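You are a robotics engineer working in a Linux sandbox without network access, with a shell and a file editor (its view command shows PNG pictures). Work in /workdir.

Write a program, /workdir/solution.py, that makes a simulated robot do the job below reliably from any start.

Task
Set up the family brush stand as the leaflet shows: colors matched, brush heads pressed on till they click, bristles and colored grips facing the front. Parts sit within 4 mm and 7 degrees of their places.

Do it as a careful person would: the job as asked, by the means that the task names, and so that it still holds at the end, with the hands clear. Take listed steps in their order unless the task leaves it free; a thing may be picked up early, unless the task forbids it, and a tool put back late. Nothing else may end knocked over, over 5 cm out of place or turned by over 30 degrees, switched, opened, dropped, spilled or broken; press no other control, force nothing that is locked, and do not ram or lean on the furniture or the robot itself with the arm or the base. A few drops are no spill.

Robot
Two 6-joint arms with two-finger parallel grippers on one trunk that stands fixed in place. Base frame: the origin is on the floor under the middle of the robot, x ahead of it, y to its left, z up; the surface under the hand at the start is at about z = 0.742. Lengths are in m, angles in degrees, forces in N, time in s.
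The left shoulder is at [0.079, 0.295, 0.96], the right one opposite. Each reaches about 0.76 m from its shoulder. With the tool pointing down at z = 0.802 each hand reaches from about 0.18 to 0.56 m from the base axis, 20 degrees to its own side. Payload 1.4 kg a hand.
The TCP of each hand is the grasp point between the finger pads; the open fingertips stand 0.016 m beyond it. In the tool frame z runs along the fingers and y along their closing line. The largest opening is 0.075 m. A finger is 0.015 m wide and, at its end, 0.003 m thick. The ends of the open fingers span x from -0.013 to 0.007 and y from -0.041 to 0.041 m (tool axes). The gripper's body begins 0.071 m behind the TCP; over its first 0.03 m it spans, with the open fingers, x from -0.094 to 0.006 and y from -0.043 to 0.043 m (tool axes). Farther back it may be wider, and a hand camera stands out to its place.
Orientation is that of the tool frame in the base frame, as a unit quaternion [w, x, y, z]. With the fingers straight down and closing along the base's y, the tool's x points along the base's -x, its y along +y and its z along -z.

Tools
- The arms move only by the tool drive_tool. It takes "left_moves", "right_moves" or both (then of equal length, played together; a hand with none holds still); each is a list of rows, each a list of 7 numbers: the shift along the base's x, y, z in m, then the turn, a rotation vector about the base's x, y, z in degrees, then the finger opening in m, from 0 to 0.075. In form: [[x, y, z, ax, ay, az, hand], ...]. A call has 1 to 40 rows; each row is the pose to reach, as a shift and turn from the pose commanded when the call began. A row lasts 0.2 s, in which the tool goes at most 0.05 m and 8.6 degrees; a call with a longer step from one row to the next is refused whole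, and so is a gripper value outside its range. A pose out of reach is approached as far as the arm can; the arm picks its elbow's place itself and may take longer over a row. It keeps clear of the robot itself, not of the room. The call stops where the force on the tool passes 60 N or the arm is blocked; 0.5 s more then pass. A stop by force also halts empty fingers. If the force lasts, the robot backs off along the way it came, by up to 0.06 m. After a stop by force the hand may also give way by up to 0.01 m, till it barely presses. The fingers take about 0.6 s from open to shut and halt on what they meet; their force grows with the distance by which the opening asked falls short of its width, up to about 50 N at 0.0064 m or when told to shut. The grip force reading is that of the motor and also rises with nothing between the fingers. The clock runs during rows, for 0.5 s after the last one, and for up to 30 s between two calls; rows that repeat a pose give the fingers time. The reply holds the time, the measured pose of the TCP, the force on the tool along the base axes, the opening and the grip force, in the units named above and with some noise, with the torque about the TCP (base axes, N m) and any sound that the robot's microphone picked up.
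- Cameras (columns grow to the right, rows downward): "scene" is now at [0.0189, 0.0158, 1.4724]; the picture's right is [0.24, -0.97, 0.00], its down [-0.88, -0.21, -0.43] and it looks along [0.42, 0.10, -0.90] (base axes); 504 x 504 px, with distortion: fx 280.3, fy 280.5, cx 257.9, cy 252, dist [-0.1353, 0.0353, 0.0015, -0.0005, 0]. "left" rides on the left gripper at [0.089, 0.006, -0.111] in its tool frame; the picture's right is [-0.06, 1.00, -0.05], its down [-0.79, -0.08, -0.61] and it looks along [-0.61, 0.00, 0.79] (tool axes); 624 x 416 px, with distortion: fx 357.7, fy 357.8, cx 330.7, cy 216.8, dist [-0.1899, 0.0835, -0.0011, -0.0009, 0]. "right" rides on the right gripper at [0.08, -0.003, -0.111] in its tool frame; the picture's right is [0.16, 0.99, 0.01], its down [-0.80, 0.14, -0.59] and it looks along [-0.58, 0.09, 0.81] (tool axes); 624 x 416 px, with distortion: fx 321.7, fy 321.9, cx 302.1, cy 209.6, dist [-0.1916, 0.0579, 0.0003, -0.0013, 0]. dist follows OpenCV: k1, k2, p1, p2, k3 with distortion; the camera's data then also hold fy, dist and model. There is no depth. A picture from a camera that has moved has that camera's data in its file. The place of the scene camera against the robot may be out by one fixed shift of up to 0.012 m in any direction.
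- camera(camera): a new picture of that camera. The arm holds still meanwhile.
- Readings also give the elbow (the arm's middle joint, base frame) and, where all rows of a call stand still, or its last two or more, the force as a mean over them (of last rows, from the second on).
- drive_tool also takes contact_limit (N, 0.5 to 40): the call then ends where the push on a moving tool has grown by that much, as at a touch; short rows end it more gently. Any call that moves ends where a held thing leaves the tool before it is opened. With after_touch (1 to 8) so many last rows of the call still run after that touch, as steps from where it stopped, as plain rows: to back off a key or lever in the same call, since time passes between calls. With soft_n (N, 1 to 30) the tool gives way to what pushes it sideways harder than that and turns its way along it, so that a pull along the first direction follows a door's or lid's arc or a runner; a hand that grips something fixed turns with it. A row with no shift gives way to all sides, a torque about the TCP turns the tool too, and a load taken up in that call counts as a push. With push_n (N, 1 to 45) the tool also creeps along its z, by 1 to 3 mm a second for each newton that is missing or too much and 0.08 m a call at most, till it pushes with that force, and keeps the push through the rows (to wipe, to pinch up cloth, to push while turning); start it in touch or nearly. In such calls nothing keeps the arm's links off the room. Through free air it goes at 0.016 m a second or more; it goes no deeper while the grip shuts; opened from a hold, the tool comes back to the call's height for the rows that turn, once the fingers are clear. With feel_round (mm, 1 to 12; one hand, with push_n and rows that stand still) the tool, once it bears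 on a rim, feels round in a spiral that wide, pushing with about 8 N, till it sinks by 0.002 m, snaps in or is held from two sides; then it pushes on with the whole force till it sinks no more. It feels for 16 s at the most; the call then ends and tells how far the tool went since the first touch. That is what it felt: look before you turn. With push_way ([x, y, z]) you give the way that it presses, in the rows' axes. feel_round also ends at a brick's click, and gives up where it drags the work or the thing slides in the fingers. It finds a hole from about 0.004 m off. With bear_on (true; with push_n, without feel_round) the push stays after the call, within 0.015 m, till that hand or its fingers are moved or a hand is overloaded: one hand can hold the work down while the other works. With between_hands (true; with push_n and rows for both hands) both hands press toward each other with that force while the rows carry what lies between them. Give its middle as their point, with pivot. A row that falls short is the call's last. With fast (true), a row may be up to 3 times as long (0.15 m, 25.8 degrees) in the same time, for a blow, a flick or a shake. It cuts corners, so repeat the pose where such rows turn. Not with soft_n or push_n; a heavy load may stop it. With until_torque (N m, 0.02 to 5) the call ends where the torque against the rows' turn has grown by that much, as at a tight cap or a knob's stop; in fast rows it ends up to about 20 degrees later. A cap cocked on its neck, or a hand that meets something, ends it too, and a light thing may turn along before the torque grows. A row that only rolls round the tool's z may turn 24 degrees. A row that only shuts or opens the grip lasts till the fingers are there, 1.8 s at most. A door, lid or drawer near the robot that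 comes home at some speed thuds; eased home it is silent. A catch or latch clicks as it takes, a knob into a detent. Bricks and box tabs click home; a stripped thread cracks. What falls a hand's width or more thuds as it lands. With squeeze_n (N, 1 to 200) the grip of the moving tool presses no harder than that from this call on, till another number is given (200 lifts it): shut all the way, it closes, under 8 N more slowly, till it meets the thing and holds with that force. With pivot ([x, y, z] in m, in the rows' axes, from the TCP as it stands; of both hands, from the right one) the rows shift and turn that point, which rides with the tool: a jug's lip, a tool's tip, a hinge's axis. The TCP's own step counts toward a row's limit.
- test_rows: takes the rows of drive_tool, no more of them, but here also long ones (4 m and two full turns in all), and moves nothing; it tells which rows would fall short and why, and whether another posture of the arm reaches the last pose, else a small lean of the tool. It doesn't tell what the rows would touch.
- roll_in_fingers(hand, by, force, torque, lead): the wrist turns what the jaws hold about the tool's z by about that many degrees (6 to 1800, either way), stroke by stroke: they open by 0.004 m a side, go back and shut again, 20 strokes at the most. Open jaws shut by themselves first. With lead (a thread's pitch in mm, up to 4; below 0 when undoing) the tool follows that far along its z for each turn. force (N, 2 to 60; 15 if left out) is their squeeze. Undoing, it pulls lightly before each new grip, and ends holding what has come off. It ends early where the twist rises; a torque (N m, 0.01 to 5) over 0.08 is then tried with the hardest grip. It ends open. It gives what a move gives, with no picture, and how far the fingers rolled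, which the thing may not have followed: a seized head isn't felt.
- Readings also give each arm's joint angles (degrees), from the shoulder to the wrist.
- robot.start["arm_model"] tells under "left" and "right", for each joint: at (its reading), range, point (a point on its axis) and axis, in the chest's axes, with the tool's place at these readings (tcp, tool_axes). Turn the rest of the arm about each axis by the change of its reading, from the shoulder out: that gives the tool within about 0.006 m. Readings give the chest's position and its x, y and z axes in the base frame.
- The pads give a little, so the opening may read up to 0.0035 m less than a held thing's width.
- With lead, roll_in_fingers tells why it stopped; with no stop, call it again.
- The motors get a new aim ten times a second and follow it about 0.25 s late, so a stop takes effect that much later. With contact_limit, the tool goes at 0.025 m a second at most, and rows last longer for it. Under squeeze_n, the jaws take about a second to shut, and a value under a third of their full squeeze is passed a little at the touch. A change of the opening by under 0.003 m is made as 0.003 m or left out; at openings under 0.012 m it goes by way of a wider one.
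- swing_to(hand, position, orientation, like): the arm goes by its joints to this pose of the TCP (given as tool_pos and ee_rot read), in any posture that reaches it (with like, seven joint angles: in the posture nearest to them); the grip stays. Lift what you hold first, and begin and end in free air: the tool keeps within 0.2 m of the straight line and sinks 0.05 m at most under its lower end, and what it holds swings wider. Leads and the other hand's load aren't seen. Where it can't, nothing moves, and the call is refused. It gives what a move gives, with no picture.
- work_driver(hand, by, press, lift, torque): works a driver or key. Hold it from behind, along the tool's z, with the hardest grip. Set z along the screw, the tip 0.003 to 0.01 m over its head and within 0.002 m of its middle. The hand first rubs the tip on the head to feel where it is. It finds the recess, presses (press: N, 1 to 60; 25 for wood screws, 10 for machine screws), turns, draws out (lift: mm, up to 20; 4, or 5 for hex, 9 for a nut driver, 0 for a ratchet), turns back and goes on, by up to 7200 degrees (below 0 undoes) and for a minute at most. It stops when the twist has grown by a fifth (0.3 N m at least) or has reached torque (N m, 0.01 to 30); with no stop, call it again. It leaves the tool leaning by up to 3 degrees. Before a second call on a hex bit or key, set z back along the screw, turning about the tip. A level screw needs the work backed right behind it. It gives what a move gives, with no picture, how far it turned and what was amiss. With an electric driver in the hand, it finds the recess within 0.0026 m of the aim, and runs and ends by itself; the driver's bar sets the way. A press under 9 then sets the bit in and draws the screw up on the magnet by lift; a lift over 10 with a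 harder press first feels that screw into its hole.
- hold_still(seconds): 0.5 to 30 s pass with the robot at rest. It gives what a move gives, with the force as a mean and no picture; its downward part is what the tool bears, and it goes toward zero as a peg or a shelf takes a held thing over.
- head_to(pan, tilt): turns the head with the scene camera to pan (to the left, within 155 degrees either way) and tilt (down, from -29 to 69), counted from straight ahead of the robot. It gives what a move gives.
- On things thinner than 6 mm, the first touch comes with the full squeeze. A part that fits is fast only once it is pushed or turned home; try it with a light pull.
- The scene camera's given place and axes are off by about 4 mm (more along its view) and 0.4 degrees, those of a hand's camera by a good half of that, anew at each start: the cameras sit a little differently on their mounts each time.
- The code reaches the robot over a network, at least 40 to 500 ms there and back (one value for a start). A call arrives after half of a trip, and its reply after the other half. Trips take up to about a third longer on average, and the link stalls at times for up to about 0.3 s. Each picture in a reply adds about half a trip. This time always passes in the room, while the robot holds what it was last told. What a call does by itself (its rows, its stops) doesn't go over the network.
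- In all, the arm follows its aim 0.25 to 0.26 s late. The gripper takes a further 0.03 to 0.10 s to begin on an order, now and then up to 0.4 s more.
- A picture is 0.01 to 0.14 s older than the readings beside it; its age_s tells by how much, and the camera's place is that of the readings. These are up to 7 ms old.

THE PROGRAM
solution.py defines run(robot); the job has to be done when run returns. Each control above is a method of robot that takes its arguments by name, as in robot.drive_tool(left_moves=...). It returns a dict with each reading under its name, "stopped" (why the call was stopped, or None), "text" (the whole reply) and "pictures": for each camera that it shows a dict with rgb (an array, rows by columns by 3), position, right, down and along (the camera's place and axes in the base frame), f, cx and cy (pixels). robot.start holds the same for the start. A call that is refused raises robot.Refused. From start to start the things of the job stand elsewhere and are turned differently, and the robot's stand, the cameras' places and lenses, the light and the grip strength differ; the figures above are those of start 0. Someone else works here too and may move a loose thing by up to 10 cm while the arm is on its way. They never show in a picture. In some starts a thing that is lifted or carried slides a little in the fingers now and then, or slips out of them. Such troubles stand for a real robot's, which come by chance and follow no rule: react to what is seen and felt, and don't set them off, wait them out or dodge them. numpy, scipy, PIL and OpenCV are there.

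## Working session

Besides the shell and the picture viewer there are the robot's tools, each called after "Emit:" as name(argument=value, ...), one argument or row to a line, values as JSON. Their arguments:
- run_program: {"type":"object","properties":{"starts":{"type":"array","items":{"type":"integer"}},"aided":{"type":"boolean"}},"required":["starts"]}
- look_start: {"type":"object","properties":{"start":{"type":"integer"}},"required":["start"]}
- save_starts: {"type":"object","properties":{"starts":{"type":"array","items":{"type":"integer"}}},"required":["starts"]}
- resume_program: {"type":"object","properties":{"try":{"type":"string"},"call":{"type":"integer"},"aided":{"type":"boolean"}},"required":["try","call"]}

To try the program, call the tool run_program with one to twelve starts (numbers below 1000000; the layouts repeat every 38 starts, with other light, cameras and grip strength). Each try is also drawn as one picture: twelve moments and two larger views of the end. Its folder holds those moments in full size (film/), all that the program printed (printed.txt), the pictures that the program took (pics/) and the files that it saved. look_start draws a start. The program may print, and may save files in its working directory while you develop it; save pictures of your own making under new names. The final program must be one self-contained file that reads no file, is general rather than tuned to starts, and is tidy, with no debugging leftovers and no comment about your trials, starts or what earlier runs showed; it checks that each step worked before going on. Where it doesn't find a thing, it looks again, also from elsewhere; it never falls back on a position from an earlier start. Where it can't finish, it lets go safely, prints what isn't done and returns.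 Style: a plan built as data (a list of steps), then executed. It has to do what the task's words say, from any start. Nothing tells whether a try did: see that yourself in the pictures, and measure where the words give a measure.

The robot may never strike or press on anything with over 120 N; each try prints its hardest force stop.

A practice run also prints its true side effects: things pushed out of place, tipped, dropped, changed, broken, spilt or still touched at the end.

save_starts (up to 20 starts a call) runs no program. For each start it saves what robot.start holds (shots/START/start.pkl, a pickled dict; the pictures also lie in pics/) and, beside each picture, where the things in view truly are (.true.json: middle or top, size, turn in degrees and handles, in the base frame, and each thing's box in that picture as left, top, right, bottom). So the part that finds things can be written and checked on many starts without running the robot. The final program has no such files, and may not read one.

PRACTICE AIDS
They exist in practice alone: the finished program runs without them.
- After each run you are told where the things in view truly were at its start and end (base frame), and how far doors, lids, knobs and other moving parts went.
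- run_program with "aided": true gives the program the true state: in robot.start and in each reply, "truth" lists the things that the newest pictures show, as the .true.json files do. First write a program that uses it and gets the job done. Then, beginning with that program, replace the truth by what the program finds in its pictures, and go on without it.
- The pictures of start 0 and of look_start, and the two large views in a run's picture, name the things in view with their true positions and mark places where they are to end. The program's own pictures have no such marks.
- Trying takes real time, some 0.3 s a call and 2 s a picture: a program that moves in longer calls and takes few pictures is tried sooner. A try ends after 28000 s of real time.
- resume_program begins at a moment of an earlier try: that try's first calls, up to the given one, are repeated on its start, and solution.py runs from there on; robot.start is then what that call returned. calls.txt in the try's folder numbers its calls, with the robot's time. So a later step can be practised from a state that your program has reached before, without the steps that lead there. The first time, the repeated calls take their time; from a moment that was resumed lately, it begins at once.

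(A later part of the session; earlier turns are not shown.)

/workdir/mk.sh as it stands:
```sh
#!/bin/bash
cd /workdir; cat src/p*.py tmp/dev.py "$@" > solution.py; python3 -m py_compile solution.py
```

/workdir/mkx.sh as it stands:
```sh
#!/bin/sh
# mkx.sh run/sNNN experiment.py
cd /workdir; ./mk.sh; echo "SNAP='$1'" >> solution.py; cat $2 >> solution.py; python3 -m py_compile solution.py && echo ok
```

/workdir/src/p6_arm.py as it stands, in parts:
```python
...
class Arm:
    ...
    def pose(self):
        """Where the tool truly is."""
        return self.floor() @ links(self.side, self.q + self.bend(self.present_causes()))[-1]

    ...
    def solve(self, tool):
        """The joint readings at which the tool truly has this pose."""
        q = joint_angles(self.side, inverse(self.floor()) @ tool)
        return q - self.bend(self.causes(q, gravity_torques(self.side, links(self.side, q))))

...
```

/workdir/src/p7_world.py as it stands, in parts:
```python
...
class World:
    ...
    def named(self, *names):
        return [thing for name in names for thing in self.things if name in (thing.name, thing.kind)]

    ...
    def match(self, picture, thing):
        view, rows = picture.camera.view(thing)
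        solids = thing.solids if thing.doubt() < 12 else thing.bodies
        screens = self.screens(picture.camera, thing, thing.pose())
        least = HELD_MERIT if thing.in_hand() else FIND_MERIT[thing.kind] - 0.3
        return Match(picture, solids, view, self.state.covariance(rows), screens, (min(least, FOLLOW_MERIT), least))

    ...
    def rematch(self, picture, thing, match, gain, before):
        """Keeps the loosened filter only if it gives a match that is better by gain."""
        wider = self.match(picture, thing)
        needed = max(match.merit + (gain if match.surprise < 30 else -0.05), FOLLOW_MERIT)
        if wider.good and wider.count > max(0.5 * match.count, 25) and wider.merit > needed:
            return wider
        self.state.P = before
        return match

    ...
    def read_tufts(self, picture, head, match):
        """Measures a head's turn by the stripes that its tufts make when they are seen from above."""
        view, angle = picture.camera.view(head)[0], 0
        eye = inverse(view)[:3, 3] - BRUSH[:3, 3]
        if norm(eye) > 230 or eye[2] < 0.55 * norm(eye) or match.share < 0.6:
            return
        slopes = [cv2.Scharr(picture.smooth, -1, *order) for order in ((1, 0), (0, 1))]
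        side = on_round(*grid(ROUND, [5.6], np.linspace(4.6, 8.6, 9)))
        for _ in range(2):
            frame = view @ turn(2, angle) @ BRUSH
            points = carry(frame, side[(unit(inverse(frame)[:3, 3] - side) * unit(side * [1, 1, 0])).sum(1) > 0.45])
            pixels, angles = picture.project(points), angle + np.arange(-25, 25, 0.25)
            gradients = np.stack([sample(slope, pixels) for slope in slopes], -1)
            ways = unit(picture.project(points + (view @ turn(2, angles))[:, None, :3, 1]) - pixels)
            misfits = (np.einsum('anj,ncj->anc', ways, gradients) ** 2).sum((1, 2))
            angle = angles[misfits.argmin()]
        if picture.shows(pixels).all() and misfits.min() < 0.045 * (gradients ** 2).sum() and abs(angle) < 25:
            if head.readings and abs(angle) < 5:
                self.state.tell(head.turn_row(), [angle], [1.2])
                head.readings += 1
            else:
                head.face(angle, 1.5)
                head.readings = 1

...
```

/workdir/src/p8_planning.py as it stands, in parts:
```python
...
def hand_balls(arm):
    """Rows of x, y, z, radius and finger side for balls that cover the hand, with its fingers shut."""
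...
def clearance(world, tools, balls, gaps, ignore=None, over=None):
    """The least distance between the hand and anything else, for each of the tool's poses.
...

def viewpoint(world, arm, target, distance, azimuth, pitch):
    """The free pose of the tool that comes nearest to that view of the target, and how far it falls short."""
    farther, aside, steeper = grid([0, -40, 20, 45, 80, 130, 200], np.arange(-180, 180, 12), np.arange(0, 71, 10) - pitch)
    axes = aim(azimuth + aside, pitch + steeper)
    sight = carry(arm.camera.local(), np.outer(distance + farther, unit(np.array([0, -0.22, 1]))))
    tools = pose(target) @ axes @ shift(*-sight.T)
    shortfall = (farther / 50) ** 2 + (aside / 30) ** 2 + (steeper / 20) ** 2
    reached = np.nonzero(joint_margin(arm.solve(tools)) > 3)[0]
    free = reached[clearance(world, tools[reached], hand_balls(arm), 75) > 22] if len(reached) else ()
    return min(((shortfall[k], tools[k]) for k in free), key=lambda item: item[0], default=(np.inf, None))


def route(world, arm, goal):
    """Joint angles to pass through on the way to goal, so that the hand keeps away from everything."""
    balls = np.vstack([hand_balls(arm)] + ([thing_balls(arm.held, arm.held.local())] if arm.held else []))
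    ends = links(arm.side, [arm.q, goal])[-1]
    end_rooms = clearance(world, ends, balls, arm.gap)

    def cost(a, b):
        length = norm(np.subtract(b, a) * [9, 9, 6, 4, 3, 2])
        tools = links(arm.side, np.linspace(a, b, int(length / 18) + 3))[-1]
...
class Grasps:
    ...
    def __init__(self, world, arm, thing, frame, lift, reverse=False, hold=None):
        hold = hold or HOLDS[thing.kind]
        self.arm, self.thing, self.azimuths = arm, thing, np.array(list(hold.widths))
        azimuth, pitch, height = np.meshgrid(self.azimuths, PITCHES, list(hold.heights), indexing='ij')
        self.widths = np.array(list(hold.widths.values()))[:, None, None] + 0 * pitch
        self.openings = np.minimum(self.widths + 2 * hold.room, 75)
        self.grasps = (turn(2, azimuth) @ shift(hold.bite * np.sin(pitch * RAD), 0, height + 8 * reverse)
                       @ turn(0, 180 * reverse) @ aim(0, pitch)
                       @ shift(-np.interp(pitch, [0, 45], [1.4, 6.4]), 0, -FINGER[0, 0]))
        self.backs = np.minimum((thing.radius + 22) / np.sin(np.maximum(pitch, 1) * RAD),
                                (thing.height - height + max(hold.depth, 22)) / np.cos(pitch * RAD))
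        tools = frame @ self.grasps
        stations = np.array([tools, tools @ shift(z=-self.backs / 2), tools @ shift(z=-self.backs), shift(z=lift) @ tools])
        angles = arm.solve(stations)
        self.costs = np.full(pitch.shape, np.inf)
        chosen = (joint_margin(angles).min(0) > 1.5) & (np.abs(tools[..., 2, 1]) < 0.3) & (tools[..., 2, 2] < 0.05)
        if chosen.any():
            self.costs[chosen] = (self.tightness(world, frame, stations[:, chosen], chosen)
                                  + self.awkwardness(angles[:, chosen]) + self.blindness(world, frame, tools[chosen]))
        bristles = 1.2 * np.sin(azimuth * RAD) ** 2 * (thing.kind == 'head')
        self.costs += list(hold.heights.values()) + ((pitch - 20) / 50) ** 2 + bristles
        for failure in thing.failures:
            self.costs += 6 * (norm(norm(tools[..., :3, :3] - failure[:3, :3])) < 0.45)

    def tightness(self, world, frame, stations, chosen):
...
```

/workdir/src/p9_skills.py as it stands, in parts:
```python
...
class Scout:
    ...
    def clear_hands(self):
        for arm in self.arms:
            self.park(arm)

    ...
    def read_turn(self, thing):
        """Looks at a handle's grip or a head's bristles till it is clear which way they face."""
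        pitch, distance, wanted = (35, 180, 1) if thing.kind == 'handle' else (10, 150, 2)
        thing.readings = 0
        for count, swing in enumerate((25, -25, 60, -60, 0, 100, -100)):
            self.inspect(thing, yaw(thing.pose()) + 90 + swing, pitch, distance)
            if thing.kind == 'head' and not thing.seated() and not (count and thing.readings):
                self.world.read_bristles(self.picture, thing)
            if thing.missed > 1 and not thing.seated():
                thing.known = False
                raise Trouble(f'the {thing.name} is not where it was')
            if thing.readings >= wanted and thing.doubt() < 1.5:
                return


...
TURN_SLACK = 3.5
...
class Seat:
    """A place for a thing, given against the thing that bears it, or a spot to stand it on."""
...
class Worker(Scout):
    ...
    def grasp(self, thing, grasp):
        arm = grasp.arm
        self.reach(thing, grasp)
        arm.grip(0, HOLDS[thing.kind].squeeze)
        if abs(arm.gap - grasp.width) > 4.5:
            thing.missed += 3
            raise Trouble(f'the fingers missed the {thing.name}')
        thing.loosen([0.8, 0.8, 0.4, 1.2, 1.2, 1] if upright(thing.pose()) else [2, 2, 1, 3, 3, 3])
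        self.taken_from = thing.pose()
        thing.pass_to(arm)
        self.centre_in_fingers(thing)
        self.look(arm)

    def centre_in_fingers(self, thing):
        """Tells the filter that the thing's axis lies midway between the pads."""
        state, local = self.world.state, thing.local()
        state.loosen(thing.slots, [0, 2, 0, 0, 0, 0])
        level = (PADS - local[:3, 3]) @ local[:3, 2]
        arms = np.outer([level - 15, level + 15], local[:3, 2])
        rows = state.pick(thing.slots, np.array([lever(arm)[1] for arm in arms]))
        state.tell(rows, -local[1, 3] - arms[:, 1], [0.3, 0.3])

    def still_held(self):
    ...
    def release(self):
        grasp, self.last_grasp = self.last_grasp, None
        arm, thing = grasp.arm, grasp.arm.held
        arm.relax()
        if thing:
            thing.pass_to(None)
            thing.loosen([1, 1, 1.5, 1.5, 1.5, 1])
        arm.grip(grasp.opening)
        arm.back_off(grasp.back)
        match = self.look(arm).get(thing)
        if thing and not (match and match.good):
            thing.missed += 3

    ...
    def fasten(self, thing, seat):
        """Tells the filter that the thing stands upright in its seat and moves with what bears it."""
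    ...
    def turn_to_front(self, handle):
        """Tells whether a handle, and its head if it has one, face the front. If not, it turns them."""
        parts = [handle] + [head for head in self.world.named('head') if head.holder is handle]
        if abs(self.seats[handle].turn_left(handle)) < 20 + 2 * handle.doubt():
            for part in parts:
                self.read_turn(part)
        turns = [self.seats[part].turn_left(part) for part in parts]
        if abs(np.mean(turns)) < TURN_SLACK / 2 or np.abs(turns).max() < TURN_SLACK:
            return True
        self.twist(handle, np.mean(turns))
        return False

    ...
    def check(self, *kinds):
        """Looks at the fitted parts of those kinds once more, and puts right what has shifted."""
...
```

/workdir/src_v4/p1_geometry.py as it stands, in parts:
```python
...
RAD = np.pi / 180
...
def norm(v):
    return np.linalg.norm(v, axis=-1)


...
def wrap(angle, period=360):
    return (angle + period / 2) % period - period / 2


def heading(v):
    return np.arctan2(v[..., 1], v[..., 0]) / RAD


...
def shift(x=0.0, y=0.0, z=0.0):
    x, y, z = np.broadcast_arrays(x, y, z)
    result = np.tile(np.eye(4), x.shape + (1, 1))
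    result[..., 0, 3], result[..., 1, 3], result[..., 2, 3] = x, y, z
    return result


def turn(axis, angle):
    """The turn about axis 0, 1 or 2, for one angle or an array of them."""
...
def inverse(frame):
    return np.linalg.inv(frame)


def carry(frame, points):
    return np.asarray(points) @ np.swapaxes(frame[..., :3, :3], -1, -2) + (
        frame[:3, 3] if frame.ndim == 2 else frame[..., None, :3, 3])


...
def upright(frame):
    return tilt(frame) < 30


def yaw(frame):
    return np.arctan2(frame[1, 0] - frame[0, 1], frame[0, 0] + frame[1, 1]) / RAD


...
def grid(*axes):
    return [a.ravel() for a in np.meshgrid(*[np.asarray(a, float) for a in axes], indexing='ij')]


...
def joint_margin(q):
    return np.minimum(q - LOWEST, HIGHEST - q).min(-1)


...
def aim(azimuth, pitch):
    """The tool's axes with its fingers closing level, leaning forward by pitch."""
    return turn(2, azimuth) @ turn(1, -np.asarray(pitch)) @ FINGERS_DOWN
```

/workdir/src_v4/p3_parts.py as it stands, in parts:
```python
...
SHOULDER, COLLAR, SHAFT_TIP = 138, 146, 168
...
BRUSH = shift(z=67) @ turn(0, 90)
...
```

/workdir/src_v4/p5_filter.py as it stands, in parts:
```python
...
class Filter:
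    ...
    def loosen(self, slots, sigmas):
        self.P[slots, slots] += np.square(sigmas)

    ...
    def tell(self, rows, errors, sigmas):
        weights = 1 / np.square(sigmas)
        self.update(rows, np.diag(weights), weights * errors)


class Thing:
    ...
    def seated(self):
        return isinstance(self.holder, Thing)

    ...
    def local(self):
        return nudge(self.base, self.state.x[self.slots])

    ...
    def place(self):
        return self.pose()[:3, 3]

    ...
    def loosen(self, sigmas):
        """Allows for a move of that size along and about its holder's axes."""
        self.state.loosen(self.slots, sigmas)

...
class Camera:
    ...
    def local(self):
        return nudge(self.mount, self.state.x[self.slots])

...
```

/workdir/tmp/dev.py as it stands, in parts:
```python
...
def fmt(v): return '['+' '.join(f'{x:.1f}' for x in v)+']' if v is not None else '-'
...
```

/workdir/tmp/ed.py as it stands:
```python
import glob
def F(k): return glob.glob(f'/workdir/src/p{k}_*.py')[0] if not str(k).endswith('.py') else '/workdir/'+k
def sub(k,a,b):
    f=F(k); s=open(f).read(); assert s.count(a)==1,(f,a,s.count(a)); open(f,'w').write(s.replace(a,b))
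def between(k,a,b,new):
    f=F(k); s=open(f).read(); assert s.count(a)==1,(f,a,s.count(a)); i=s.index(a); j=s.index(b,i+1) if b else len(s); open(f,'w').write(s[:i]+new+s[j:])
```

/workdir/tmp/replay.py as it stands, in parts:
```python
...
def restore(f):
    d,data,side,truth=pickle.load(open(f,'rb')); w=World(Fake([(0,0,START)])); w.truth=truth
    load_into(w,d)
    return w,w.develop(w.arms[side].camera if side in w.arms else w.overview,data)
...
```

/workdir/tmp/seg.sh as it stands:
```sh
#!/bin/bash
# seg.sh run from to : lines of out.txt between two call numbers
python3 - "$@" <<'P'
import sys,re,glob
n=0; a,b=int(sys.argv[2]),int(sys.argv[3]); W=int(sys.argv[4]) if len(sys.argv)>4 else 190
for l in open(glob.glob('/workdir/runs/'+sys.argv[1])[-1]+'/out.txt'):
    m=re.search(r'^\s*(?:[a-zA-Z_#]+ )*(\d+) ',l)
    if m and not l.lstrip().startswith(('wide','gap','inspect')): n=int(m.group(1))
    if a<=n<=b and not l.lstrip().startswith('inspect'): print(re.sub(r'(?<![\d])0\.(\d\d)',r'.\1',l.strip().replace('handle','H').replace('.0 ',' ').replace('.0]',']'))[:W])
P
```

```bash
cd /workdir; cp -r src src_v5; cd tmp; cat > e.py <<'E'
from ed import *
sub('7',"""        if wider.good and wider.count > max(0.5 * match.count, 25) and wider.merit > needed:""",
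"""        needed += wider.surprise * (1 - wider.quality) / 50
        if wider.good and wider.count > max(0.5 * match.count, 25) and wider.merit > needed:""")
sub('8',"""        bristles = 1.2 * np.sin(azimuth * RAD) ** 2 * (thing.kind == 'head')
        self.costs += list(hold.heights.values()) + ((pitch - 20) / 50) ** 2 + bristles
""","""        self.costs += list(hold.heights.values()) + ((pitch - 20) / 50) ** 2
        if thing.kind == 'head':    # a finger tilts a head if it meets the bristles, and turns it if it meets them aslant
            self.costs += np.interp(np.abs(wrap(azimuth + 90, 180)), [12, 22, 40, 52], [0, 4, 4, 1.2])
""")
sub('9',"""        \"\"\"Tells the filter that the thing's axis lies midway between the pads.\"\"\"
""","""        \"\"\"Tells the filter that the thing's axis lies midway between the pads. Bristles push a head's top aside.\"\"\"
""")
sub('9',"""        state.tell(rows, -local[1, 3] - arms[:, 1], [0.3, 0.3])
""","""        lean = np.clip(1.5 * local[1, 1], -1, 1) * (thing.kind == 'head' and local[2, 2] < 0)
        state.tell(rows, np.array([-0.8, 0.8]) * lean - local[1, 3] - arms[:, 1], [0.3, 0.3])
""")
between('8',"def viewpoint(","def route(",'''def viewpoint(world, arm, target, distance, azimuth, pitch):
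    """The free pose of the tool that comes nearest to that view of the target, and how far it falls short."""
    farther, aside, steeper, roll = grid([0, -40, 20, 45, 80, 130, 200], np.arange(-180, 180, 12),
                                         np.arange(0, 71, 10) - pitch, [0, 50, -50, 100, -100])
    sight = arm.camera.local() @ turn(0, 12.4)
    axes = aim(azimuth + aside, pitch + steeper) @ pose(axes=sight[:3, :3])
    tools = pose(target) @ axes @ turn(2, roll) @ shift(z=-distance - farther) @ inverse(sight)
    shortfall = (farther / 50) ** 2 + (aside / 30) ** 2 + (steeper / 20) ** 2 + np.abs(roll) / 40
    reached = np.nonzero(joint_margin(arm.solve(tools)) > 3)[0]
    for batch in np.array_split(reached[shortfall[reached].argsort()], 8):
        free = batch[clearance(world, tools[batch], hand_balls(arm), 75) > 22] if len(batch) else ()
        if len(free):
            return shortfall[free[0]], tools[free[0]]
    return np.inf, None


''')
E
python3 e.py && cd .. && ./mk.sh && cat tmp/lib.py && cat > tmp/vp.py <<'E'
from replay import *
import time
for d in sorted(glob.glob('/workdir/runs/03[13]_*')):
    f=sorted(glob.glob(d+'/s[0-9]*.pkl'),key=lambda f:int(f.split('/s')[-1][:-4]))[-1]
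    w,p=restore(f); st=w.named('stand')[0]; print(d[14:],fmt(st.place()),round(yaw(st.pose())))
    for h in w.named('head'):
        if not h.seated(): continue
        out=[]; t0=time.time()
        for swing in (25,-25,60,-60):
            o=[(*viewpoint(w,a,carry(h.pose(),[0,0,float(sys.argv[1])]),float(sys.argv[2]),yaw(h.pose())+90+swing,float(sys.argv[3])),a) for a in w.arms.values()]
            s,t,a=min(o,key=lambda o:o[0]); e=carry(inverse(h.pose()),(t@a.camera.local())[:3,3])-BRUSH[:3,3]
            out.append(f'{a.side[0]} s{s:.1f} d{norm(e):.0f} el{np.arcsin(e[2]/norm(e))/RAD:.0f} az{wrap(heading(e)+90):.0f} q6 {a.solve(t)[5]:.0f}')
        print('  ',fmt(h.place()),' | '.join(out),f'{(time.time()-t0)/8:.2f}s')
E
cd tmp; python3 vp.py 37 160 10
```

```text
import glob
for f in sorted(glob.glob('/workdir/src/p*.py'))+['/workdir/tmp/dev.py']: exec(compile(open(f).read(),f,'exec'))
031_start1 [561.5 151.5 738.6] -88
   [556.6 263.8 908.7] l s1.2 d143 el29 az32 q6 43 | l s1.2 d163 el30 az-30 q6 -18 | l s1.2 d143 el29 az43 q6 56 | l s1.2 d163 el30 az-65 q6 -55 0.04s
   [560.9 160.0 908.5] l s1.2 d135 el51 az17 q6 78 | l s1.2 d143 el29 az-42 q6 -19 | l s1.6 d155 el52 az40 q6 105 | l s1.2 d143 el29 az-53 q6 -30 0.04s
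   [558.7 211.1 908.7] l s1.2 d136 el51 az17 q6 71 | l s1.2 d136 el51 az-33 q6 -51 | l s1.4 d155 el52 az52 q6 110 | l s1.2 d163 el30 az-65 q6 -51 0.04s
031_start13 [559.2 20.8 736.1] -135
   [564.4 26.0 906.6] l s1.7 d142 el32 az6 q6 -42 | l s1.2 d138 el44 az-34 q6 -80 | l s2.1 d183 el45 az51 q6 79 | l s1.4 d138 el44 az-57 q6 -104 0.04s
   [601.9 63.4 906.5] l s2.5 d186 el35 az29 q6 48 | l s1.4 d138 el44 az-46 q6 -97 | l s2.1 d183 el45 az51 q6 74 | l s1.4 d138 el44 az-57 q6 -109 0.04s
   [637.6 100.7 906.3] l s2.5 d186 el35 az5 q6 -52 | l s1.7 d142 el32 az-45 q6 -100 | l s2.3 d186 el35 az52 q6 69 | l s1.7 d142 el32 az-56 q6 -112 0.04s
031_start26 [473.5 15.8 745.7] -31
   [421.4 46.7 916.1] r s1.7 d187 el34 az2 q6 -14 | r s1.1 d187 el34 az-24 q6 13 | r s1.5 d95 el52 az86 q6 -89 | l s0.4 d158 el43 az-64 q6 35 0.04s
   [466.2 21.0 916.2] r s1.2 d187 el34 az14 q6 -33 | r s1.4 d158 el44 az-24 q6 39 | r s2.5 d191 el23 az37 q6 -60 | l s1.0 d143 el31 az-64 q6 34 0.04s
031_start37 [556.2 -59.8 738.9] -98
   [570.6 52.2 909.1] l s1.9 d98 el41 az15 q6 81 | l s1.4 d138 el44 az-47 q6 -54 | l s2.1 d98 el41 az38 q6 105 | l s1.2 d138 el44 az-70 q6 -77 0.04s
   [557.1 -52.5 909.2] r s1.3 d166 el24 az42 q6 -1 | r s1.5 d134 el57 az-16 q6 99 | r s1.3 d166 el24 az53 q6 -12 | l s1.5 d142 el33 az-68 q6 -67 0.04s
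   [563.4 -0.3 909.0] l s2.1 d182 el46 az15 q6 94 | l s1.7 d142 el33 az-45 q6 -44 | r s2.2 d182 el47 az79 q6 -75 | l s1.2 d138 el44 az-70 q6 -68 0.04s
031_start4 [555.5 76.5 743.6] 159
   [562.3 73.6 913.9] l s1.8 d165 el26 az47 q6 -39 | l s4.6 d181 el49 az21 q6 -108 | l s1.2 d165 el26 az58 q6 -27 | l s9.9 d181 el49 az22 q6 -107 0.04s
   [610.5 54.6 914.1] l s2.3 d185 el38 az23 q6 -106 | l s4.9 d185 el38 az21 q6 -108 | l s2.6 d169 el16 az70 q6 -15 | l s10.1 d185 el38 az22 q6 -107 0.04s
   [660.2 36.6 914.4] l s4.8 d224 el29 az23 q6 -106 | l s7.4 d224 el29 az21 q6 -109 | l s4.3 d175 el6 az70 q6 -14 | l s11.8 d199 el7 az10 q6 -114 0.04s
031_start6 [442.9 128.2 744.8] -63
   [414.6 181.8 915.1] l s0.8 d182 el47 az15 q6 74 | l s1.2 d137 el45 az-35 q6 -7 | l s0.0 d137 el45 az50 q6 106 | l s0.8 d182 el47 az-70 q6 -14 0.04s
   [391.7 227.6 915.2] l s0.4 d134 el56 az24 q6 70 | l s0.8 d182 el46 az-35 q6 15 | l s0.0 d137 el45 az50 q6 100 | l s0.8 d182 el46 az-70 q6 -21 0.04s
   [438.6 135.6 915.0] l s1.1 d186 el36 az17 q6 83 | l s0.6 d98 el42 az-35 q6 24 | r s1.4 d156 el51 az67 q6 -76 | l s0.6 d98 el42 az-70 q6 -8 0.04s
033_start12 [545.3 99.7 742.9] 177
   [552.9 99.1 913.2] l s1.8 d190 el25 az24 q6 -46 | l s2.5 d98 el42 az-2 q6 -105 | l s1.7 d141 el34 az71 q6 39 | l s5.9 d98 el42 az-1 q6 -104 0.04s
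   [604.4 96.7 913.4] l s2.5 d186 el36 az13 q6 -100 | l s3.5 d182 el47 az11 q6 -103 | l s2.3 d161 el35 az83 q6 47 | l s7.1 d190 el25 az-0 q6 -114 0.04s
   [657.1 94.2 913.3] l s2.5 d186 el36 az13 q6 -102 | l s3.8 d186 el36 az11 q6 -104 | l s3.7 d190 el26 az84 q6 46 | l s8.1 d186 el36 az12 q6 -103 0.04s
033_start14 [492.6 111.0 745.4] -17
   [484.1 113.0 916.9] r s1.7 d158 el42 az26 q6 -97 | l s1.1 d101 el32 az-47 q6 56 | r s2.3 d158 el42 az37 q6 -109 | l s0.9 d101 el32 az-70 q6 33 0.04s
   [384.6 142.2 916.0] l s0.9 d94 el55 az9 q6 110 | l s0.6 d161 el36 az-23 q6 88 | r s1.4 d135 el53 az49 q6 -108 | l s0.8 d182 el48 az-72 q6 34 0.03s
   [435.3 127.6 915.8] r s1.2 d135 el53 az26 q6 -88 | l s1.7 d185 el37 az-59 q6 48 | r s1.4 d135 el53 az49 q6 -114 | l s0.8 d182 el48 az-72 q6 33 0.04s
033_start26 [473.6 20.2 745.4] -31
   [421.3 50.7 915.8] r s2.0 d191 el23 az14 q6 -25 | l s1.1 d158 el43 az-53 q6 43 | r s2.3 d187 el34 az61 q6 -114 | l s0.4 d158 el43 az-64 q6 32 0.04s
   [466.7 25.3 916.0] r s1.8 d191 el23 az26 q6 -46 | r s1.2 d138 el43 az-24 q6 41 | r s2.5 d191 el23 az37 q6 -59 | l s1.0 d143 el30 az-64 q6 32 0.04s
   [377.3 78.2 915.8] l s0.8 d95 el50 az8 q6 98 | l s0.6 d158 el43 az-41 q6 56 | r s0.9 d103 el28 az61 q6 -62 | l s0.4 d158 el43 az-64 q6 32 0.04s
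033_start31 [408.7 157.7 749.8] -21
033_start32 [520.0 102.8 739.4] -109
   [555.6 208.8 910.9] l s1.2 d144 el28 az30 q6 31 | l s1.3 d164 el29 az-43 q6 -43 | l s1.2 d164 el29 az53 q6 57 | l s1.4 d156 el51 az-69 q6 -106 0.04s
   [539.0 159.6 909.9] l s1.2 d136 el50 az15 q6 57 | l s1.4 d136 el50 az-46 q6 -76 | l s1.2 d164 el29 az53 q6 60 | l s1.3 d164 el29 az-54 q6 -52 0.04s
   [521.8 109.6 909.9] l s1.2 d136 el49 az16 q6 63 | l s1.2 d144 el27 az-43 q6 -32 | l s1.3 d164 el28 az41 q6 53 | l s1.2 d144 el27 az-54 q6 -44 0.04s
033_start37 [557.7 -58.1 739.1] -96
   [558.1 -49.6 909.3] r s1.3 d165 el24 az42 q6 -3 | r s1.5 d134 el57 az-16 q6 97 | r s1.3 d165 el25 az53 q6 -13 | l s1.5 d142 el33 az-68 q6 -65 0.04s
   [563.2 1.6 909.6] l s2.1 d182 el46 az15 q6 90 | r s1.5 d134 el57 az-16 q6 103 | r s2.2 d182 el47 az79 q6 -71 | l s1.2 d138 el44 az-70 q6 -72 0.04s
   [569.4 53.8 909.4] l s1.9 d98 el41 az15 q6 83 | l s1.7 d161 el34 az-33 q6 -40 | l s2.1 d98 el41 az38 q6 107 | l s1.2 d138 el44 az-70 q6 -75 0.04s
```

```bash
cd /workdir/tmp; cat > e.py <<'E'
from ed import *
sub('8',"np.abs(roll) / 40","np.abs(roll) / 30")
sub('9',"""(35, 180, 1) if thing.kind == 'handle' else (10, 150, 2)""","""(35, 180, 1) if thing.kind == 'handle' else (-20 if thing.seated() else 10, 150, 2)""")
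E
python3 e.py; python3 vp.py 37 160 -20 | cut -c1-150 | grep -v '^0' | awk '{print $4,$6,$7,$8,$10,"|",$12,$14,$15,$16,$18}'; cat > x1.py <<'E'
def experiment(robot):
    K.last_grasp=None
    for h in K.world.named('head'):
        if not h.seated():
            b=min(K.world.named('handle'),key=lambda t:norm(t.place()[:2]-h.place()[:2])); K.fasten(h,Seat(b,shift(0,0,COLLAR)))
    K.check('handle','head'); K.clear_hands()
E
cd ..; ./mkx.sh 033_start37/s797 tmp/x1.py
```

```text
l d133 el63 az14 66 | l d133 el63 az-48 -66
l d153 el64 az13 78 | l d93 el61 az-60 -68
l d133 el63 az26 83 | l d133 el63 az-48 -63
r d94 el58 az16 115 | l d134 el55 az-48 -93
l d134 el55 az1 -97 | l d134 el55 az-61 -111
l d154 el56 az1 -102 | l d162 el34 az-33 -89
r d95 el52 az51 -98 | l d132 el65 az-33 108
r d187 el34 az14 -33 | r d135 el55 az-47 64
l d95 el53 az24 94 | l d138 el44 az-47 -54
r d134 el57 az34 95 | r d134 el57 az-16 99
l d179 el57 az24 108 | r d134 el57 az-28 112
l d178 el61 az22 -105 | l d178 el61 az20 -107
l d185 el38 az23 -106 | l d185 el38 az21 -108
l d213 el62 az69 -106 | l d224 el29 az21 -109
l d182 el47 az15 74 | l d154 el57 az-38 -9
l d134 el56 az24 70 | l d134 el56 az-50 -26
l d179 el58 az0 102 | l d134 el56 az-50 -19
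l d94 el55 az24 -78 | l d94 el55 az-2 -106
l d179 el58 az1 -114 | l d182 el47 az11 -103
l d186 el36 az13 -102 | l d186 el36 az11 -104
r d158 el42 az26 -97 | r d152 el66 az-11 -107
l d94 el55 az9 110 | l d182 el48 az-37 71
r d135 el53 az26 -88 | r d132 el65 az-11 -98
r d214 el57 az27 -73 | r d135 el54 az-35 60
r d214 el57 az27 -81 | r d135 el54 az-47 66
l d93 el63 az17 106 | l d132 el65 az-33 103
l d133 el62 az35 79 | l d133 el61 az-50 -79
l d133 el62 az24 69 | l d153 el62 az-38 -64
l d133 el61 az24 75 | l d133 el61 az-37 -58
r d134 el57 az34 93 | r d134 el57 az-16 97
l d179 el57 az24 103 | r d134 el57 az-16 103
l d95 el53 az24 96 | l d154 el57 az-38 -90
ok
```

Emit:
resume_program(
  try="033_start37",
  call=796,
  aided=true,
)

```text
start 37: the program crashed; ended at 1610 s after 61 calls; force stops 0; side effects: none; picture: runs/034_start37/film.png
truly, at the start (base frame, m): family brush stand middle [0.557, -0.058, 0.759], turned -97.0 degrees; pink toothbrush handle middle [0.592, 0.316, 0.826], turned 87.0 degrees; pink ring middle [0.455, -0.278, 0.746], turned -94.0 degrees; blue toothbrush handle middle [0.607, 0.258, 0.826], turned 50.0 degrees; blue ring middle [0.45, -0.336, 0.746], turned -65.0 degrees; green toothbrush handle middle [0.621, 0.199, 0.826], turned -28.0 degrees; green ring middle [0.544, -0.436, 0.746], turned 79.0 degrees; floss box middle [0.495, 0.268, 0.765], turned 149.0 degrees; gray drip saucer middle [0.396, -0.33, 0.749], turned -115.0 degrees; yellow rinsing cup middle [0.526, 0.192, 0.782], turned 137.0 degrees; brush head middle [0.515, -0.29, 0.782], turned -66.0 degrees; brush head middle [0.515, -0.35, 0.782], turned -57.0 degrees; brush head middle [0.515, -0.41, 0.782], turned -90.0 degrees; brush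 head tray middle [0.452, -0.35, 0.75], turned -90.0 degrees; handle tray middle [0.544, 0.242, 0.746], turned -76.0 degrees
truly, at the end (base frame, m): family brush stand middle [0.558, -0.059, 0.759], turned -96.0 degrees; pink toothbrush handle middle [0.569, 0.053, 0.846], turned -98.0 degrees; pink ring middle [0.57, 0.053, 0.904], turned -126.0 degrees; blue toothbrush handle middle [0.564, 0.0, 0.846], turned -97.0 degrees; blue ring middle [0.563, 0.001, 0.904], turned -24.0 degrees; green toothbrush handle middle [0.559, -0.051, 0.846], turned -97.0 degrees; green ring middle [0.559, -0.051, 0.904], turned -29.0 degrees; floss box middle [0.554, -0.099, 0.785], turned 84.0 degrees; gray drip saucer middle [0.546, -0.162, 0.769], turned -51.0 degrees; yellow rinsing cup middle [0.546, -0.161, 0.806], turned 106.0 degrees; brush head middle [0.568, 0.053, 0.944], turned -90.0 degrees; brush head middle [0.562, 0.001, 0.945], turned -97.0 degrees; brush head middle [0.557, -0.051, 0.944], turned -93.0 degrees; handle tray middle [0.538, 0.243, 0.746], turned -75.0 degrees; toothbrush leaflet middle [0.865, -0.095, 0.87], turned -95.0 degrees
Traceback (most recent call last):
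  File "solution.py", line 2421, in run
    globals().get('experiment',plain_run)(robot)
    ~~~~~~~~~~~~~~~~~~~~~~~~~~~~~~~~~~~~~^^^^^^^
  File "solution.py", line 2447, in experiment
    K.check('handle','head'); K.clear_hands()
    ~~~~~~~^^^^^^^^^^^^^^^^^
  File "solution.py", line 2239, in check
    raise Trouble(f'the {thing.name} does not face the front')
<run_path>.Trouble: the head does not face the front
```

```bash
cd /workdir; tmp/seg.sh '034_*37' 0 100 200
```

```text
3 r pinkH(290,.84,1.27,1) [-0.1 1 1.4 1]
5 r pinkH(300,.64,1.22,2) [-0.1 0.9 1.4 0.9]
8 l head(149,.68,1.00,0) [0.1 1.9 1.6 0.2]
10 l head(105,.65,1.03,4) saucer!(68,.40,1.02,0) [-0 1.7 1.7 -0.5]
twist 10 pink H -5.9
grasp 10 pink H left pitch 60 z 68 q [23.1 41.1 105.2 -26.3 79.6 -2.7] doubt 0.4
13 l pinkH(307,.62,1.04,2) [-0.6 0.9 1.4 1]
15 l pinkH(347,.65,.88,4) [-0.7 0.8 1.4 0.9]
17 l pinkH(352,.69,.80,1) [-0.7 0.8 1.4 0.9]
22 l pinkH(250,.71,.83,9) [-0.4 1.4 0.9 -1.7]
gap 27.3 in hand [-0.2 -0.6 0.7 0.4 0.1 3.2]
24 l pinkH(251,.74,.84,1) [-0.8 1.4 1.3 -2.1]
26 l pinkH(251,.71,.86,0) [-0.7 1.4 1 -2.2]
30 l pinkH(304,.78,.97,1) [0.3 0.8 1.7 -2.5]
33 l pinkH(276,.48,1.11,1) [0.4 0.6 1.3 -2.3]
35 l head(142,.84,1.14,3) [-0.6 0.9 1.6 0.2]
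38 l head(106,.63,1.05,1) [-0.7 0.8 1.7 0.2]
DONE 38 1551s pink H est[-0.7 0.2 0.2 0 -0 -3.8] true[-0.7 0.6 0 -2] tilt 0,0
40 l blueH(251,.65,1.15,1) [-1 1.7 1.2 0.2]
42 l blueH(274,.62,1.21,2) saucer!(95,.38,1.35,1) [-1 1.6 1.2 0.2]
44 l head(93,.78,1.16,2) [-0.5 0.8 1.4 -0.9]
wide pink H 1.68,4->2.06 [0.4 -0.3 -0.8 1.4 1.7 -3.4]
47 r head(128,.73,1.09,1) [-0.5 0.9 1.4 -0.3]
DONE 47 1575s blue H est[-0.9 -0.3 0 0 0 -0.7] true[-0.3 -0.7 0 -1] tilt 0,0
49 r greenH(235,.77,1.38,0) [-1.3 1.5 1.3 -0.1]
51 r greenH(252,.79,1.36,1) [-1.2 1.5 1.3 -0.1]
53 r head(129,.67,1.25,1) [-0.7 1.6 1.4 0.5]
wide blue H 1.58,1->1.84 [0.3 -0.1 0 0.8 1 -1.7]
wide saucer 1.22,2->1.53 [-0.7 0 -2.7 -0 -0 0]
55 r head(123,.80,1.18,0) [-0.7 1.6 1.4 0.2]
DONE 55 1595s green H est[-0.6 0.1 0.1 0 -0 -0.9] true[0.2 0 0 -1] tilt 0,0
57 r head(118,.84,1.01,1) [-0.7 1.6 1.4 0.2]
DONE 57 1602s head est[0 0 -0.1 0.1 0 3.3] true[-0.5 -0.1 0 4] tilt 0,0
59 r head(113,.91,1.39,0) [-0.3 1.1 1.4 1.6]
DONE 59 1605s head est[-0.1 -0.1 0.4 0 0.1 0.7] true[-0.5 0.8 0 0] tilt 0,0
61 r head(114,.74,1.13,0) [-0.6 1 1.7 2.6]
DONE 61 1609s head est[0 -0.1 0 0.1 0.1 8.7] true[0.5 0 0 8] tilt 0,0
Traceback (most recent call last):
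File "solution.py", line 2421, in run
globals().get('experiment',plain_run)(robot)
~~~~~~~~~~~~~~~~~~~~~~~~~~~~~~~~~~~~~^^^^^^^
File "solution.py", line 2447, in experiment
K.check('H','head'); K.clear_hands()
~~~~~~~^^^^^^^^^^^^^^^^^
File "solution.py", line 2239, in check
raise Trouble(f'the {thing.name} does not face the front')
<run_path>.Trouble: the head does not face the front
```

```bash
cd /workdir/tmp; cat > e.py <<'E'
from ed import *
sub('7',"if head.readings and abs(angle) < 5:","if (head.readings or head.seated()) and abs(angle) < 5:")
sub('9',"""        thing.loosen([0.8, 0.8, 0.4, 1.2, 1.2, 1] if upright(thing.pose()) else [2, 2, 1, 3, 3, 3])
""","""        spin = 2.5 if thing.kind == 'handle' else 1
        thing.loosen([0.8, 0.8, 0.4, 1.2, 1.2, spin] if upright(thing.pose()) else [2, 2, 1, 3, 3, 3])
""")
sub('9',"thing.loosen([1, 1, 1.5, 1.5, 1.5, 1])","thing.loosen([1, 1, 1.5, 1.5, 1.5, 3])")
sub('9',"if abs(np.mean(turns)) < TURN_SLACK / 2 or np.abs(turns).max() < TURN_SLACK:","if np.abs(turns).max() < TURN_SLACK + np.ptp(turns) / 4:")
E
python3 e.py; cd ..; ./mkx.sh 033_start37/s797 tmp/x1.py
```

```text
ok
```

Emit:
resume_program(
  try="033_start37",
  call=796,
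  aided=true,
)

```text
start 37: the program crashed; ended at 1707 s after 114 calls; force stops 0; side effects: none; picture: runs/035_start37/film.png
truly, at the start (base frame, m): family brush stand middle [0.557, -0.058, 0.759], turned -97.0 degrees; pink toothbrush handle middle [0.592, 0.316, 0.826], turned 87.0 degrees; pink ring middle [0.455, -0.278, 0.746], turned -94.0 degrees; blue toothbrush handle middle [0.607, 0.258, 0.826], turned 50.0 degrees; blue ring middle [0.45, -0.336, 0.746], turned -65.0 degrees; green toothbrush handle middle [0.621, 0.199, 0.826], turned -28.0 degrees; green ring middle [0.544, -0.436, 0.746], turned 79.0 degrees; floss box middle [0.495, 0.268, 0.765], turned 149.0 degrees; gray drip saucer middle [0.396, -0.33, 0.749], turned -115.0 degrees; yellow rinsing cup middle [0.526, 0.192, 0.782], turned 137.0 degrees; brush head middle [0.515, -0.29, 0.782], turned -66.0 degrees; brush head middle [0.515, -0.35, 0.782], turned -57.0 degrees; brush head middle [0.515, -0.41, 0.782], turned -90.0 degrees; brush head tray middle [0.452, -0.35, 0.75], turned -90.0 degrees; handle tray middle [0.544, 0.242, 0.746], turned -76.0 degrees
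truly, at the end (base frame, m): family brush stand middle [0.558, -0.059, 0.759], turned -96.0 degrees; pink toothbrush handle middle [0.569, 0.052, 0.846], turned -98.0 degrees; pink ring middle [0.569, 0.052, 0.904], turned -126.0 degrees; blue toothbrush handle middle [0.564, 0.0, 0.846], turned -97.0 degrees; blue ring middle [0.563, 0.001, 0.904], turned -24.0 degrees; green toothbrush handle middle [0.558, -0.051, 0.846], turned -96.0 degrees; green ring middle [0.559, -0.051, 0.904], turned -29.0 degrees; floss box middle [0.554, -0.099, 0.785], turned 84.0 degrees; gray drip saucer middle [0.546, -0.162, 0.769], turned -51.0 degrees; yellow rinsing cup middle [0.546, -0.161, 0.806], turned 106.0 degrees; brush head middle [0.568, 0.052, 0.944], turned -90.0 degrees; brush head middle [0.562, 0.001, 0.945], turned -97.0 degrees; brush head middle [0.557, -0.051, 0.944], turned -93.0 degrees; handle tray middle [0.538, 0.243, 0.746], turned -75.0 degrees; brush head tray middle [0.453, -0.35, 0.75], turned -90.0 degrees; toothbrush leaflet middle [0.865, -0.095, 0.87], turned -95.0 degrees
Traceback (most recent call last):
  File "solution.py", line 2422, in run
    globals().get('experiment',plain_run)(robot)
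    ~~~~~~~~~~~~~~~~~~~~~~~~~~~~~~~~~~~~~^^^^^^^
  File "solution.py", line 2448, in experiment
    K.check('handle','head'); K.clear_hands()
    ~~~~~~~^^^^^^^^^^^^^^^^^
  File "solution.py", line 2240, in check
    raise Trouble(f'the {thing.name} does not face the front')
<run_path>.Trouble: the head does not face the front
```

```bash
cd /workdir; tmp/seg.sh '035_*37' 0 120 160 | grep -v '^wide' | head -64
```

```text
3 r pinkH(290,.83,1.26,1) [-0.1 1 1.4 1]
5 r pinkH(301,.63,1.19,1) [-0.1 0.9 1.4 1]
8 l head(146,.67,1.04,1) [0.2 2 1.6 -0.3]
10 l head(105,.70,1.06,2) [0 1.7 1.7 -0.8]
twist 10 pink H -5.8
grasp 10 pink H left pitch 60 z 68 q [23.1 41.1 105.2 -26.3 79.6 -2.8] doubt 0.4
13 l pinkH(308,.65,1.05,3) [-0.5 0.9 1.4 0.9]
15 l pinkH(349,.66,.86,4) [-0.6 0.9 1.4 0.9]
17 l pinkH(353,.60,.77,4) [-0.6 0.8 1.4 0.9]
21 l pinkH(254,.67,.74,3) [0.4 1.1 1.4 -2.7]
gap 27.3 in hand [-0.4 -1.2 0.4 0.4 -0.1 3.8]
23 l pinkH(250,.70,.83,0) [0.5 1.5 2 -1.9]
32 l pinkH(250,.77,.83,3) [-0.1 1 1.2 -2.8]
41 l pinkH(250,.80,.82,1) [0.1 0.8 1.1 -2]
43 l pinkH(250,.79,.81,2) [-0 0.4 1.5 -2.1]
47 l pinkH(299,.80,.97,0) [0.1 0.8 1.6 -2.9]
50 l pinkH(275,.48,1.17,1) [0.3 0.4 1.3 -2.8]
52 l head(138,.78,1.05,1) [-0.7 0.8 1.6 -1.7]
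55 l head(105,.65,1.04,1) [-0.7 0.7 1.6 -1.2]
twist 55 pink H -1.4
grasp 55 pink H left pitch 60 z 68 q [21.7 41.3 104.5 -25.1 73.9 -6.2] doubt 0.5
58 l pinkH(306,.77,1.04,4) [-0.3 0.9 1.4 -2.4]
60 l pinkH(346,.74,.91,5) [-0.4 0.8 1.4 -2.5]
62 l pinkH(354,.80,.80,2) [-0.4 0.8 1.5 -2.6]
66 l pinkH(247,.72,.74,1) [0 0.8 1.4 -2.9]
gap 27.3 in hand [-0.4 -0.4 0.3 0.8 -0.4 -0]
68 l pinkH(249,.67,.72,0) [-0.4 0.7 1.6 -2.5]
77 l pinkH(249,.69,.76,1) [-0 0.6 1.7 -2.4]
79 l pinkH(249,.74,.75,0) [-0.2 0.4 2.2 -2.6]
83 l pinkH(304,.78,1.00,0) [-0.6 1.6 1.7 -2.7]
86 l pinkH(274,.46,1.09,1) [-0.3 1.3 1.3 -2.6]
88 l head(143,.76,1.08,3) [-1.1 1.5 1.7 -0.8]
90 l head(105,.71,1.05,0) [-1.2 1.4 1.7 -0.3]
DONE 90 1638s pink H est[-1.1 -0.2 0.3 0.1 -0 -4.1] true[-0.7 -0.4 0 -2] tilt 0,0
92 l blueH(147,.90,1.09,0) [-1.3 1.6 1.2 -0.2]
94 l blueH(273,.59,1.18,2) [-1.3 1.5 1.2 -0.1]
96 l head(93,.73,1.17,1) [-0.7 0.8 1.4 -0.8]
99 r head(124,.76,1.14,1) [-0.7 0.8 1.4 -0.7]
DONE 99 1666s blue H est[-1.1 -0.4 0.1 0 0 -1.2] true[-0.3 -0.7 0 -1] tilt 0,0
101 r greenH(232,.63,1.37,3) [-0.5 1.4 1.3 -0.9]
103 r greenH(241,.80,1.40,1) [-0.5 1.5 1.3 -0.9]
105 r head(133,.72,1.23,2) [-0.9 1.6 1.6 -0.3]
107 r head(124,.80,1.19,1) [-0.9 1.5 1.6 -0.3]
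DONE 107 1686s green H est[-0.8 0.1 0.2 0 0 -0.8] true[-0.8 0 0 0] tilt 0,0
109 r head(118,.87,1.09,1) [-0.9 1.6 1.6 -0.3]
DONE 109 1691s head est[0.1 0 0 0 0 2.7] true[0.5 -0.1 0 3] tilt 0,0
111 r head(95,.81,1.01,0) [-0.7 1 1.5 1.7]
DONE 111 1696s head est[-0 -0 0.5 0 0.1 0.7] true[-0.5 0.8 0 0] tilt 0,0
114 l head(102,.72,1.02,1) [-0.9 1.8 1.7 2.5]
DONE 114 1706s head est[0.2 0.1 0 0.1 0.1 8.5] true[0.5 0 0 8] tilt 0,0
Traceback (most recent call last):
File "solution.py", line 2422, in run
globals().get('experiment',plain_run)(robot)
~~~~~~~~~~~~~~~~~~~~~~~~~~~~~~~~~~~~~^^^^^^^
File "solution.py", line 2448, in experiment
K.check('H','head'); K.clear_hands()
~~~~~~~^^^^^^^^^^^^^^^^^
File "solution.py", line 2240, in check
raise Trouble(f'the {thing.name} does not face the front')
<run_path>.Trouble: the head does not face the front
```

```bash
cd /workdir; cat src/p6_arm.py
```

```text
# ---------------------------------------------------------------- the arms

STIFFNESS = np.array([80, 80, 80, 10, 10, 10]) * RAD
DRAG = np.array([0.33, 0.33, 0.32, 0.72, 0.7, 0.58])
LOAD_DRAG = np.array([0, 0.105, 0.125, 0.2, 0, 0])
PULSE_START = np.array([0.35, 0.9, 0.55, 0.45, 0.3, 0.25])
PULSE_GAIN = np.array([0.6, 0.75, 0.6, 0.5, 0.45, 0.42])
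PULSE_SCATTER = np.array([0.08, 0.25, 0.2, 0.1, 0.1, 0.1])
SLACK = np.array([0.08, 0.1, 0.12, 0.2, 0.15, 0.15, 0.5, 0.5, 0.5])
SUBSETS = [np.array([k >> j & 1 for j in range(6)], bool) for k in range(1, 64)]


def drag(torques):
    """How far friction holds each joint back under these loads."""
    return DRAG + LOAD_DRAG * np.abs(torques)


class Arm:
    """Moves one arm, with its joints' friction and its calibration taken into account."""

    def __init__(self, robot, state, side):
        self.robot, self.state, self.side = robot, state, side
        self.errors = state.add([1, 1.5, 1.5, 3, 1.5, 1.5] + [0, 0.06, 0.15, 0.4, 0.6, 0] + [0.03] * 6 + [0.3] * 6,
                                [0] * 12 + [-0.11, -0.055, -0.01, -0.02, -0.04, -0.04] + [0] * 6).reshape(4, 6)
        self.footing = state.add([9, 3, 6, 0.3, 0.6, 0], [0, 0, 0, 0, -0.9, 0])
        self.slack = state.add(SLACK)
        self.q, self.held, self.other, self.clicks, self.adrift = None, None, None, 0, False
        self.bias, self.pulses = np.array([0, -0.2, -0.2, 0, 0, 0]), np.array([PULSE_START, PULSE_START])
        self.listen(robot.start)
        self.command, self.opening = self.q.copy(), min(self.gap, 75)
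        self.camera = Camera(state, side, robot.start['pictures'][side], self)

    def listen(self, reply):
        """Takes in the readings of a reply."""
        told = pose(np.array(reply[self.side + '_tool_pos']) * 1000, from_quaternion(reply[self.side + '_ee_rot']))
        reckoned = links(self.side, np.delete(reply[self.side + '_joint angles'], 2))[-1]
        self.note(nudge(told, difference(reckoned, told) * [0, 0, 0, 0.5, 0.5, 0.5]))
        self.gap = reply[self.side + '_finger_gap'] * 1000
        self.reply = reply

    def note(self, read):
        q = joint_angles(self.side, read)
        if self.q is not None:
            self.state.fade(self.slack, SLACK, np.exp(-norm(q - self.q) / 30))
        self.read, self.q = read, q
        self.torques = gravity_torques(self.side, links(self.side, q))

    def causes(self, q, torques, lead=0.0):
        """What the joints' errors are proportional to: one, load, play and angle."""
        play, angles = np.tanh(2.2 * lead / drag(torques)), (q - [30, 20, 90, 50, 90, 0]) / 60
        return np.stack(np.broadcast_arrays(1, torques, play, angles), -2)

    def bend(self, causes):
        return (self.state.x[self.errors] * causes).sum(-2) + self.state.x[self.slack[:6]]

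    def floor(self):
        """The shift and tilt of the whole arm."""
        twist = self.state.x[self.footing] + np.r_[self.state.x[self.slack[6:]], 0, 0, 0]
        return nudge(pose(shoulder(self.side)), twist) @ pose(-shoulder(self.side))

    def present_causes(self):
        return self.causes(self.q, self.torques, self.command - self.bias - self.q)

    def pose(self):
        """Where the tool truly is."""
        return self.floor() @ links(self.side, self.q + self.bend(self.present_causes()))[-1]

    def twists(self, point):
        return joint_twists(self.side, links(self.side, self.q + self.bend(self.present_causes())),
                            carry(inverse(self.floor()), point))

    def rows(self):
        place, pick = self.pose()[:3, 3], self.state.pick
        twists = self.twists(place)
        return (pick(self.errors.ravel(), np.hstack([twists * cause for cause in self.present_causes()]))
                + pick(self.footing, lever(place - shoulder(self.side)))
                + pick(self.slack, np.c_[twists, np.eye(6)[:, :3]]))

    def solve(self, tool):
        """The joint readings at which the tool truly has this pose."""
        q = joint_angles(self.side, inverse(self.floor()) @ tool)
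        return q - self.bend(self.causes(q, gravity_torques(self.side, links(self.side, q))))

    def send(self, commands, **options):
        """Plays a list of joint commands, one row each."""
        path = [self.command]
        for q in commands:
            path += divide(self.side, path[-1], np.clip(q, LOWEST - [0, 0, 8, 0, 0, 0], HIGHEST), 42, 7.5)
        for first in range(1, len(path), 40):
            start, chunk = links(self.side, self.command)[-1], path[first:first + 40]
            rows = [[*map(float, difference(tool, start) * [1e-3, 1e-3, 1e-3, 1, 1, 1]), self.opening / 1000]
                    for tool in links(self.side, chunk)[-1]]
            self.listen(self.robot.drive_tool(**{self.side + '_moves': rows}, **options))
            self.command = chunk[-1]
            self.clicks += sum(line.startswith('heard') and ('snap' in line or 'click' in line)
                               for line in self.reply['text'].splitlines())
            stop = self.reply['stopped']
            if stop:
                self.other.command = self.other.q.copy()
            if stop or 'out of reach' in self.reply['text']:
                self.resume()
                raise Trouble(f'the {self.side} arm ' + (f'was {stop}' if stop else 'fell short'))

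    def resume(self):
        """Sets the commanded pose to where the arm is. If that is refused, it is tried again in free air."""
        self.command, self.adrift = self.q.copy(), False
        try:
            self.listen(self.robot.swing_to(hand=self.side, position=[float(x) for x in self.read[:3, 3] / 1000],
                                            orientation=to_quaternion(self.read),
                                            like=self.reply[self.side + '_joint angles']))
        except self.robot.Refused:
            self.adrift = True

    def follow(self, path, speed=100.0, push=np.zeros(6)):
        """Goes through the joint angles of path. Each command leads its joint by what friction holds it back."""
        steps = [self.q]
        for q in path:
            steps += divide(self.side, steps[-1], q, 0.2 * speed, 0.04 * speed)
        steps = np.array(steps)
        ahead = steps[np.minimum(np.arange(len(steps)) + 2, len(steps) - 1)] - steps[np.maximum(np.arange(len(steps)) - 6, 0)]
        leads = drag(gravity_torques(self.side, links(self.side, steps))) * np.clip(ahead / 0.25, -1, 1)
        commands = steps + self.bias + leads + np.outer(np.linspace(0, 1, len(steps)), push)
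        self.send([*commands, commands[-1], commands[-1]])
        clear = np.abs(ahead[-1]) > 1
        if not push.any():
            self.bias += 0.15 * clear * np.clip(steps[-1] - self.q, -0.6, 0.6)

    def line(self, tool):
        """Joint angles along the straight way to a pose."""
        start = self.pose()
        twist = difference(tool, start)
        count = int(max(norm(twist[:3]) / 15, norm(twist[3:]) / 4)) + 1
        path = [self.solve(nudge(start, twist * k / count)) for k in range(1, count + 1)]
        if joint_margin(np.array(path)).min() < -2:
            raise Trouble('out of reach')
        return path

    def glide(self, tool, speed=40.0, force=0.0):
        """Goes straight to a pose and presses down there with force (N)."""
        self.follow(self.line(tool), speed, self.pressing(force))

    def pressing(self, force):
        return -force * self.twists(self.pose()[:3, 3])[2] / RAD / 1000 / STIFFNESS

    def bear(self, tools, forces):
        """Goes through the poses, pressing down at each with its force (N)."""
        self.send([self.solve(tool) + self.bias + self.pressing(force) for tool, force in zip(tools, forces)])

    def rise(self, height):
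        self.slide(shift(z=np.linspace(0, height, 5)[1:]) @ self.pose())

    def back_off(self, distance):
        self.slide(self.pose() @ shift(z=-np.linspace(0, distance, 8)[1:]))

    def slide(self, tools):
        """Goes through the poses as closely as the joints allow."""
        self.follow(np.clip(self.solve(tools), LOWEST, HIGHEST), 40)

    def relax(self):
        self.send([self.q + self.bias])

    def settle(self, goal, tolerances, point=np.eye(4), tries=10):
        """Brings a frame that rides on the tool to goal, with short pulses that break the joints' friction."""
        weights, self.pulses = 1 / np.asarray(tolerances, float), (self.pulses + PULSE_START) / 2
        for _ in range(tries):
            frame = self.pose() @ point
            error = difference(goal, frame) * weights
            if norm(error) < 1:
                return True
            self.pulse(self.best_step(self.twists(frame[:3, 3]) * weights[:, None], error))
        return norm(difference(goal, self.pose() @ point) * weights) < 1

    @staticmethod
    def best_step(twists, error):
        """The step of the joints that is likely to leave the least error. Coarse joints stay out if they can."""
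        best, least = None, np.inf
        for chosen in SUBSETS:
            effects, step = (twists[:, chosen] ** 2).sum(0), np.zeros(6)
            step[chosen] = np.linalg.solve(twists[:, chosen].T @ twists[:, chosen] + np.diag(0.01 * effects),
                                           twists[:, chosen].T @ error)
            cost = norm(twists @ step - error) ** 2 + effects @ (0.5 * PULSE_SCATTER ** 2 + 0.01 * step ** 2)[chosen]
            if cost < least:
                best, least = step, cost
        return best

    def pulse(self, step):
        way, before = np.sign(step), self.q
        side, small = (way > 0).astype(int), np.abs(step) < 0.6
        rest = before + step + self.bias
        lead = rest + way * drag(self.torques)
        peak = lead + way * self.pulses[side, range(6)] + step / PULSE_GAIN - step
        self.send([np.where(small, rest, lead)] * (1 if small.all() else 2) + [np.where(small, peak, lead), rest])
        shortfall = np.clip(way * (before + step - self.q), -0.4, 0.4)
        self.pulses[side, range(6)] += 0.5 * small * shortfall / PULSE_GAIN
        self.pulses = np.clip(self.pulses, PULSE_START - 0.5, PULSE_START + 0.8)

    def grip(self, opening, squeeze=None):
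        self.opening = float(opening)
        self.send([self.command] * 2, **({'squeeze_n': squeeze} if squeeze else {}))
```

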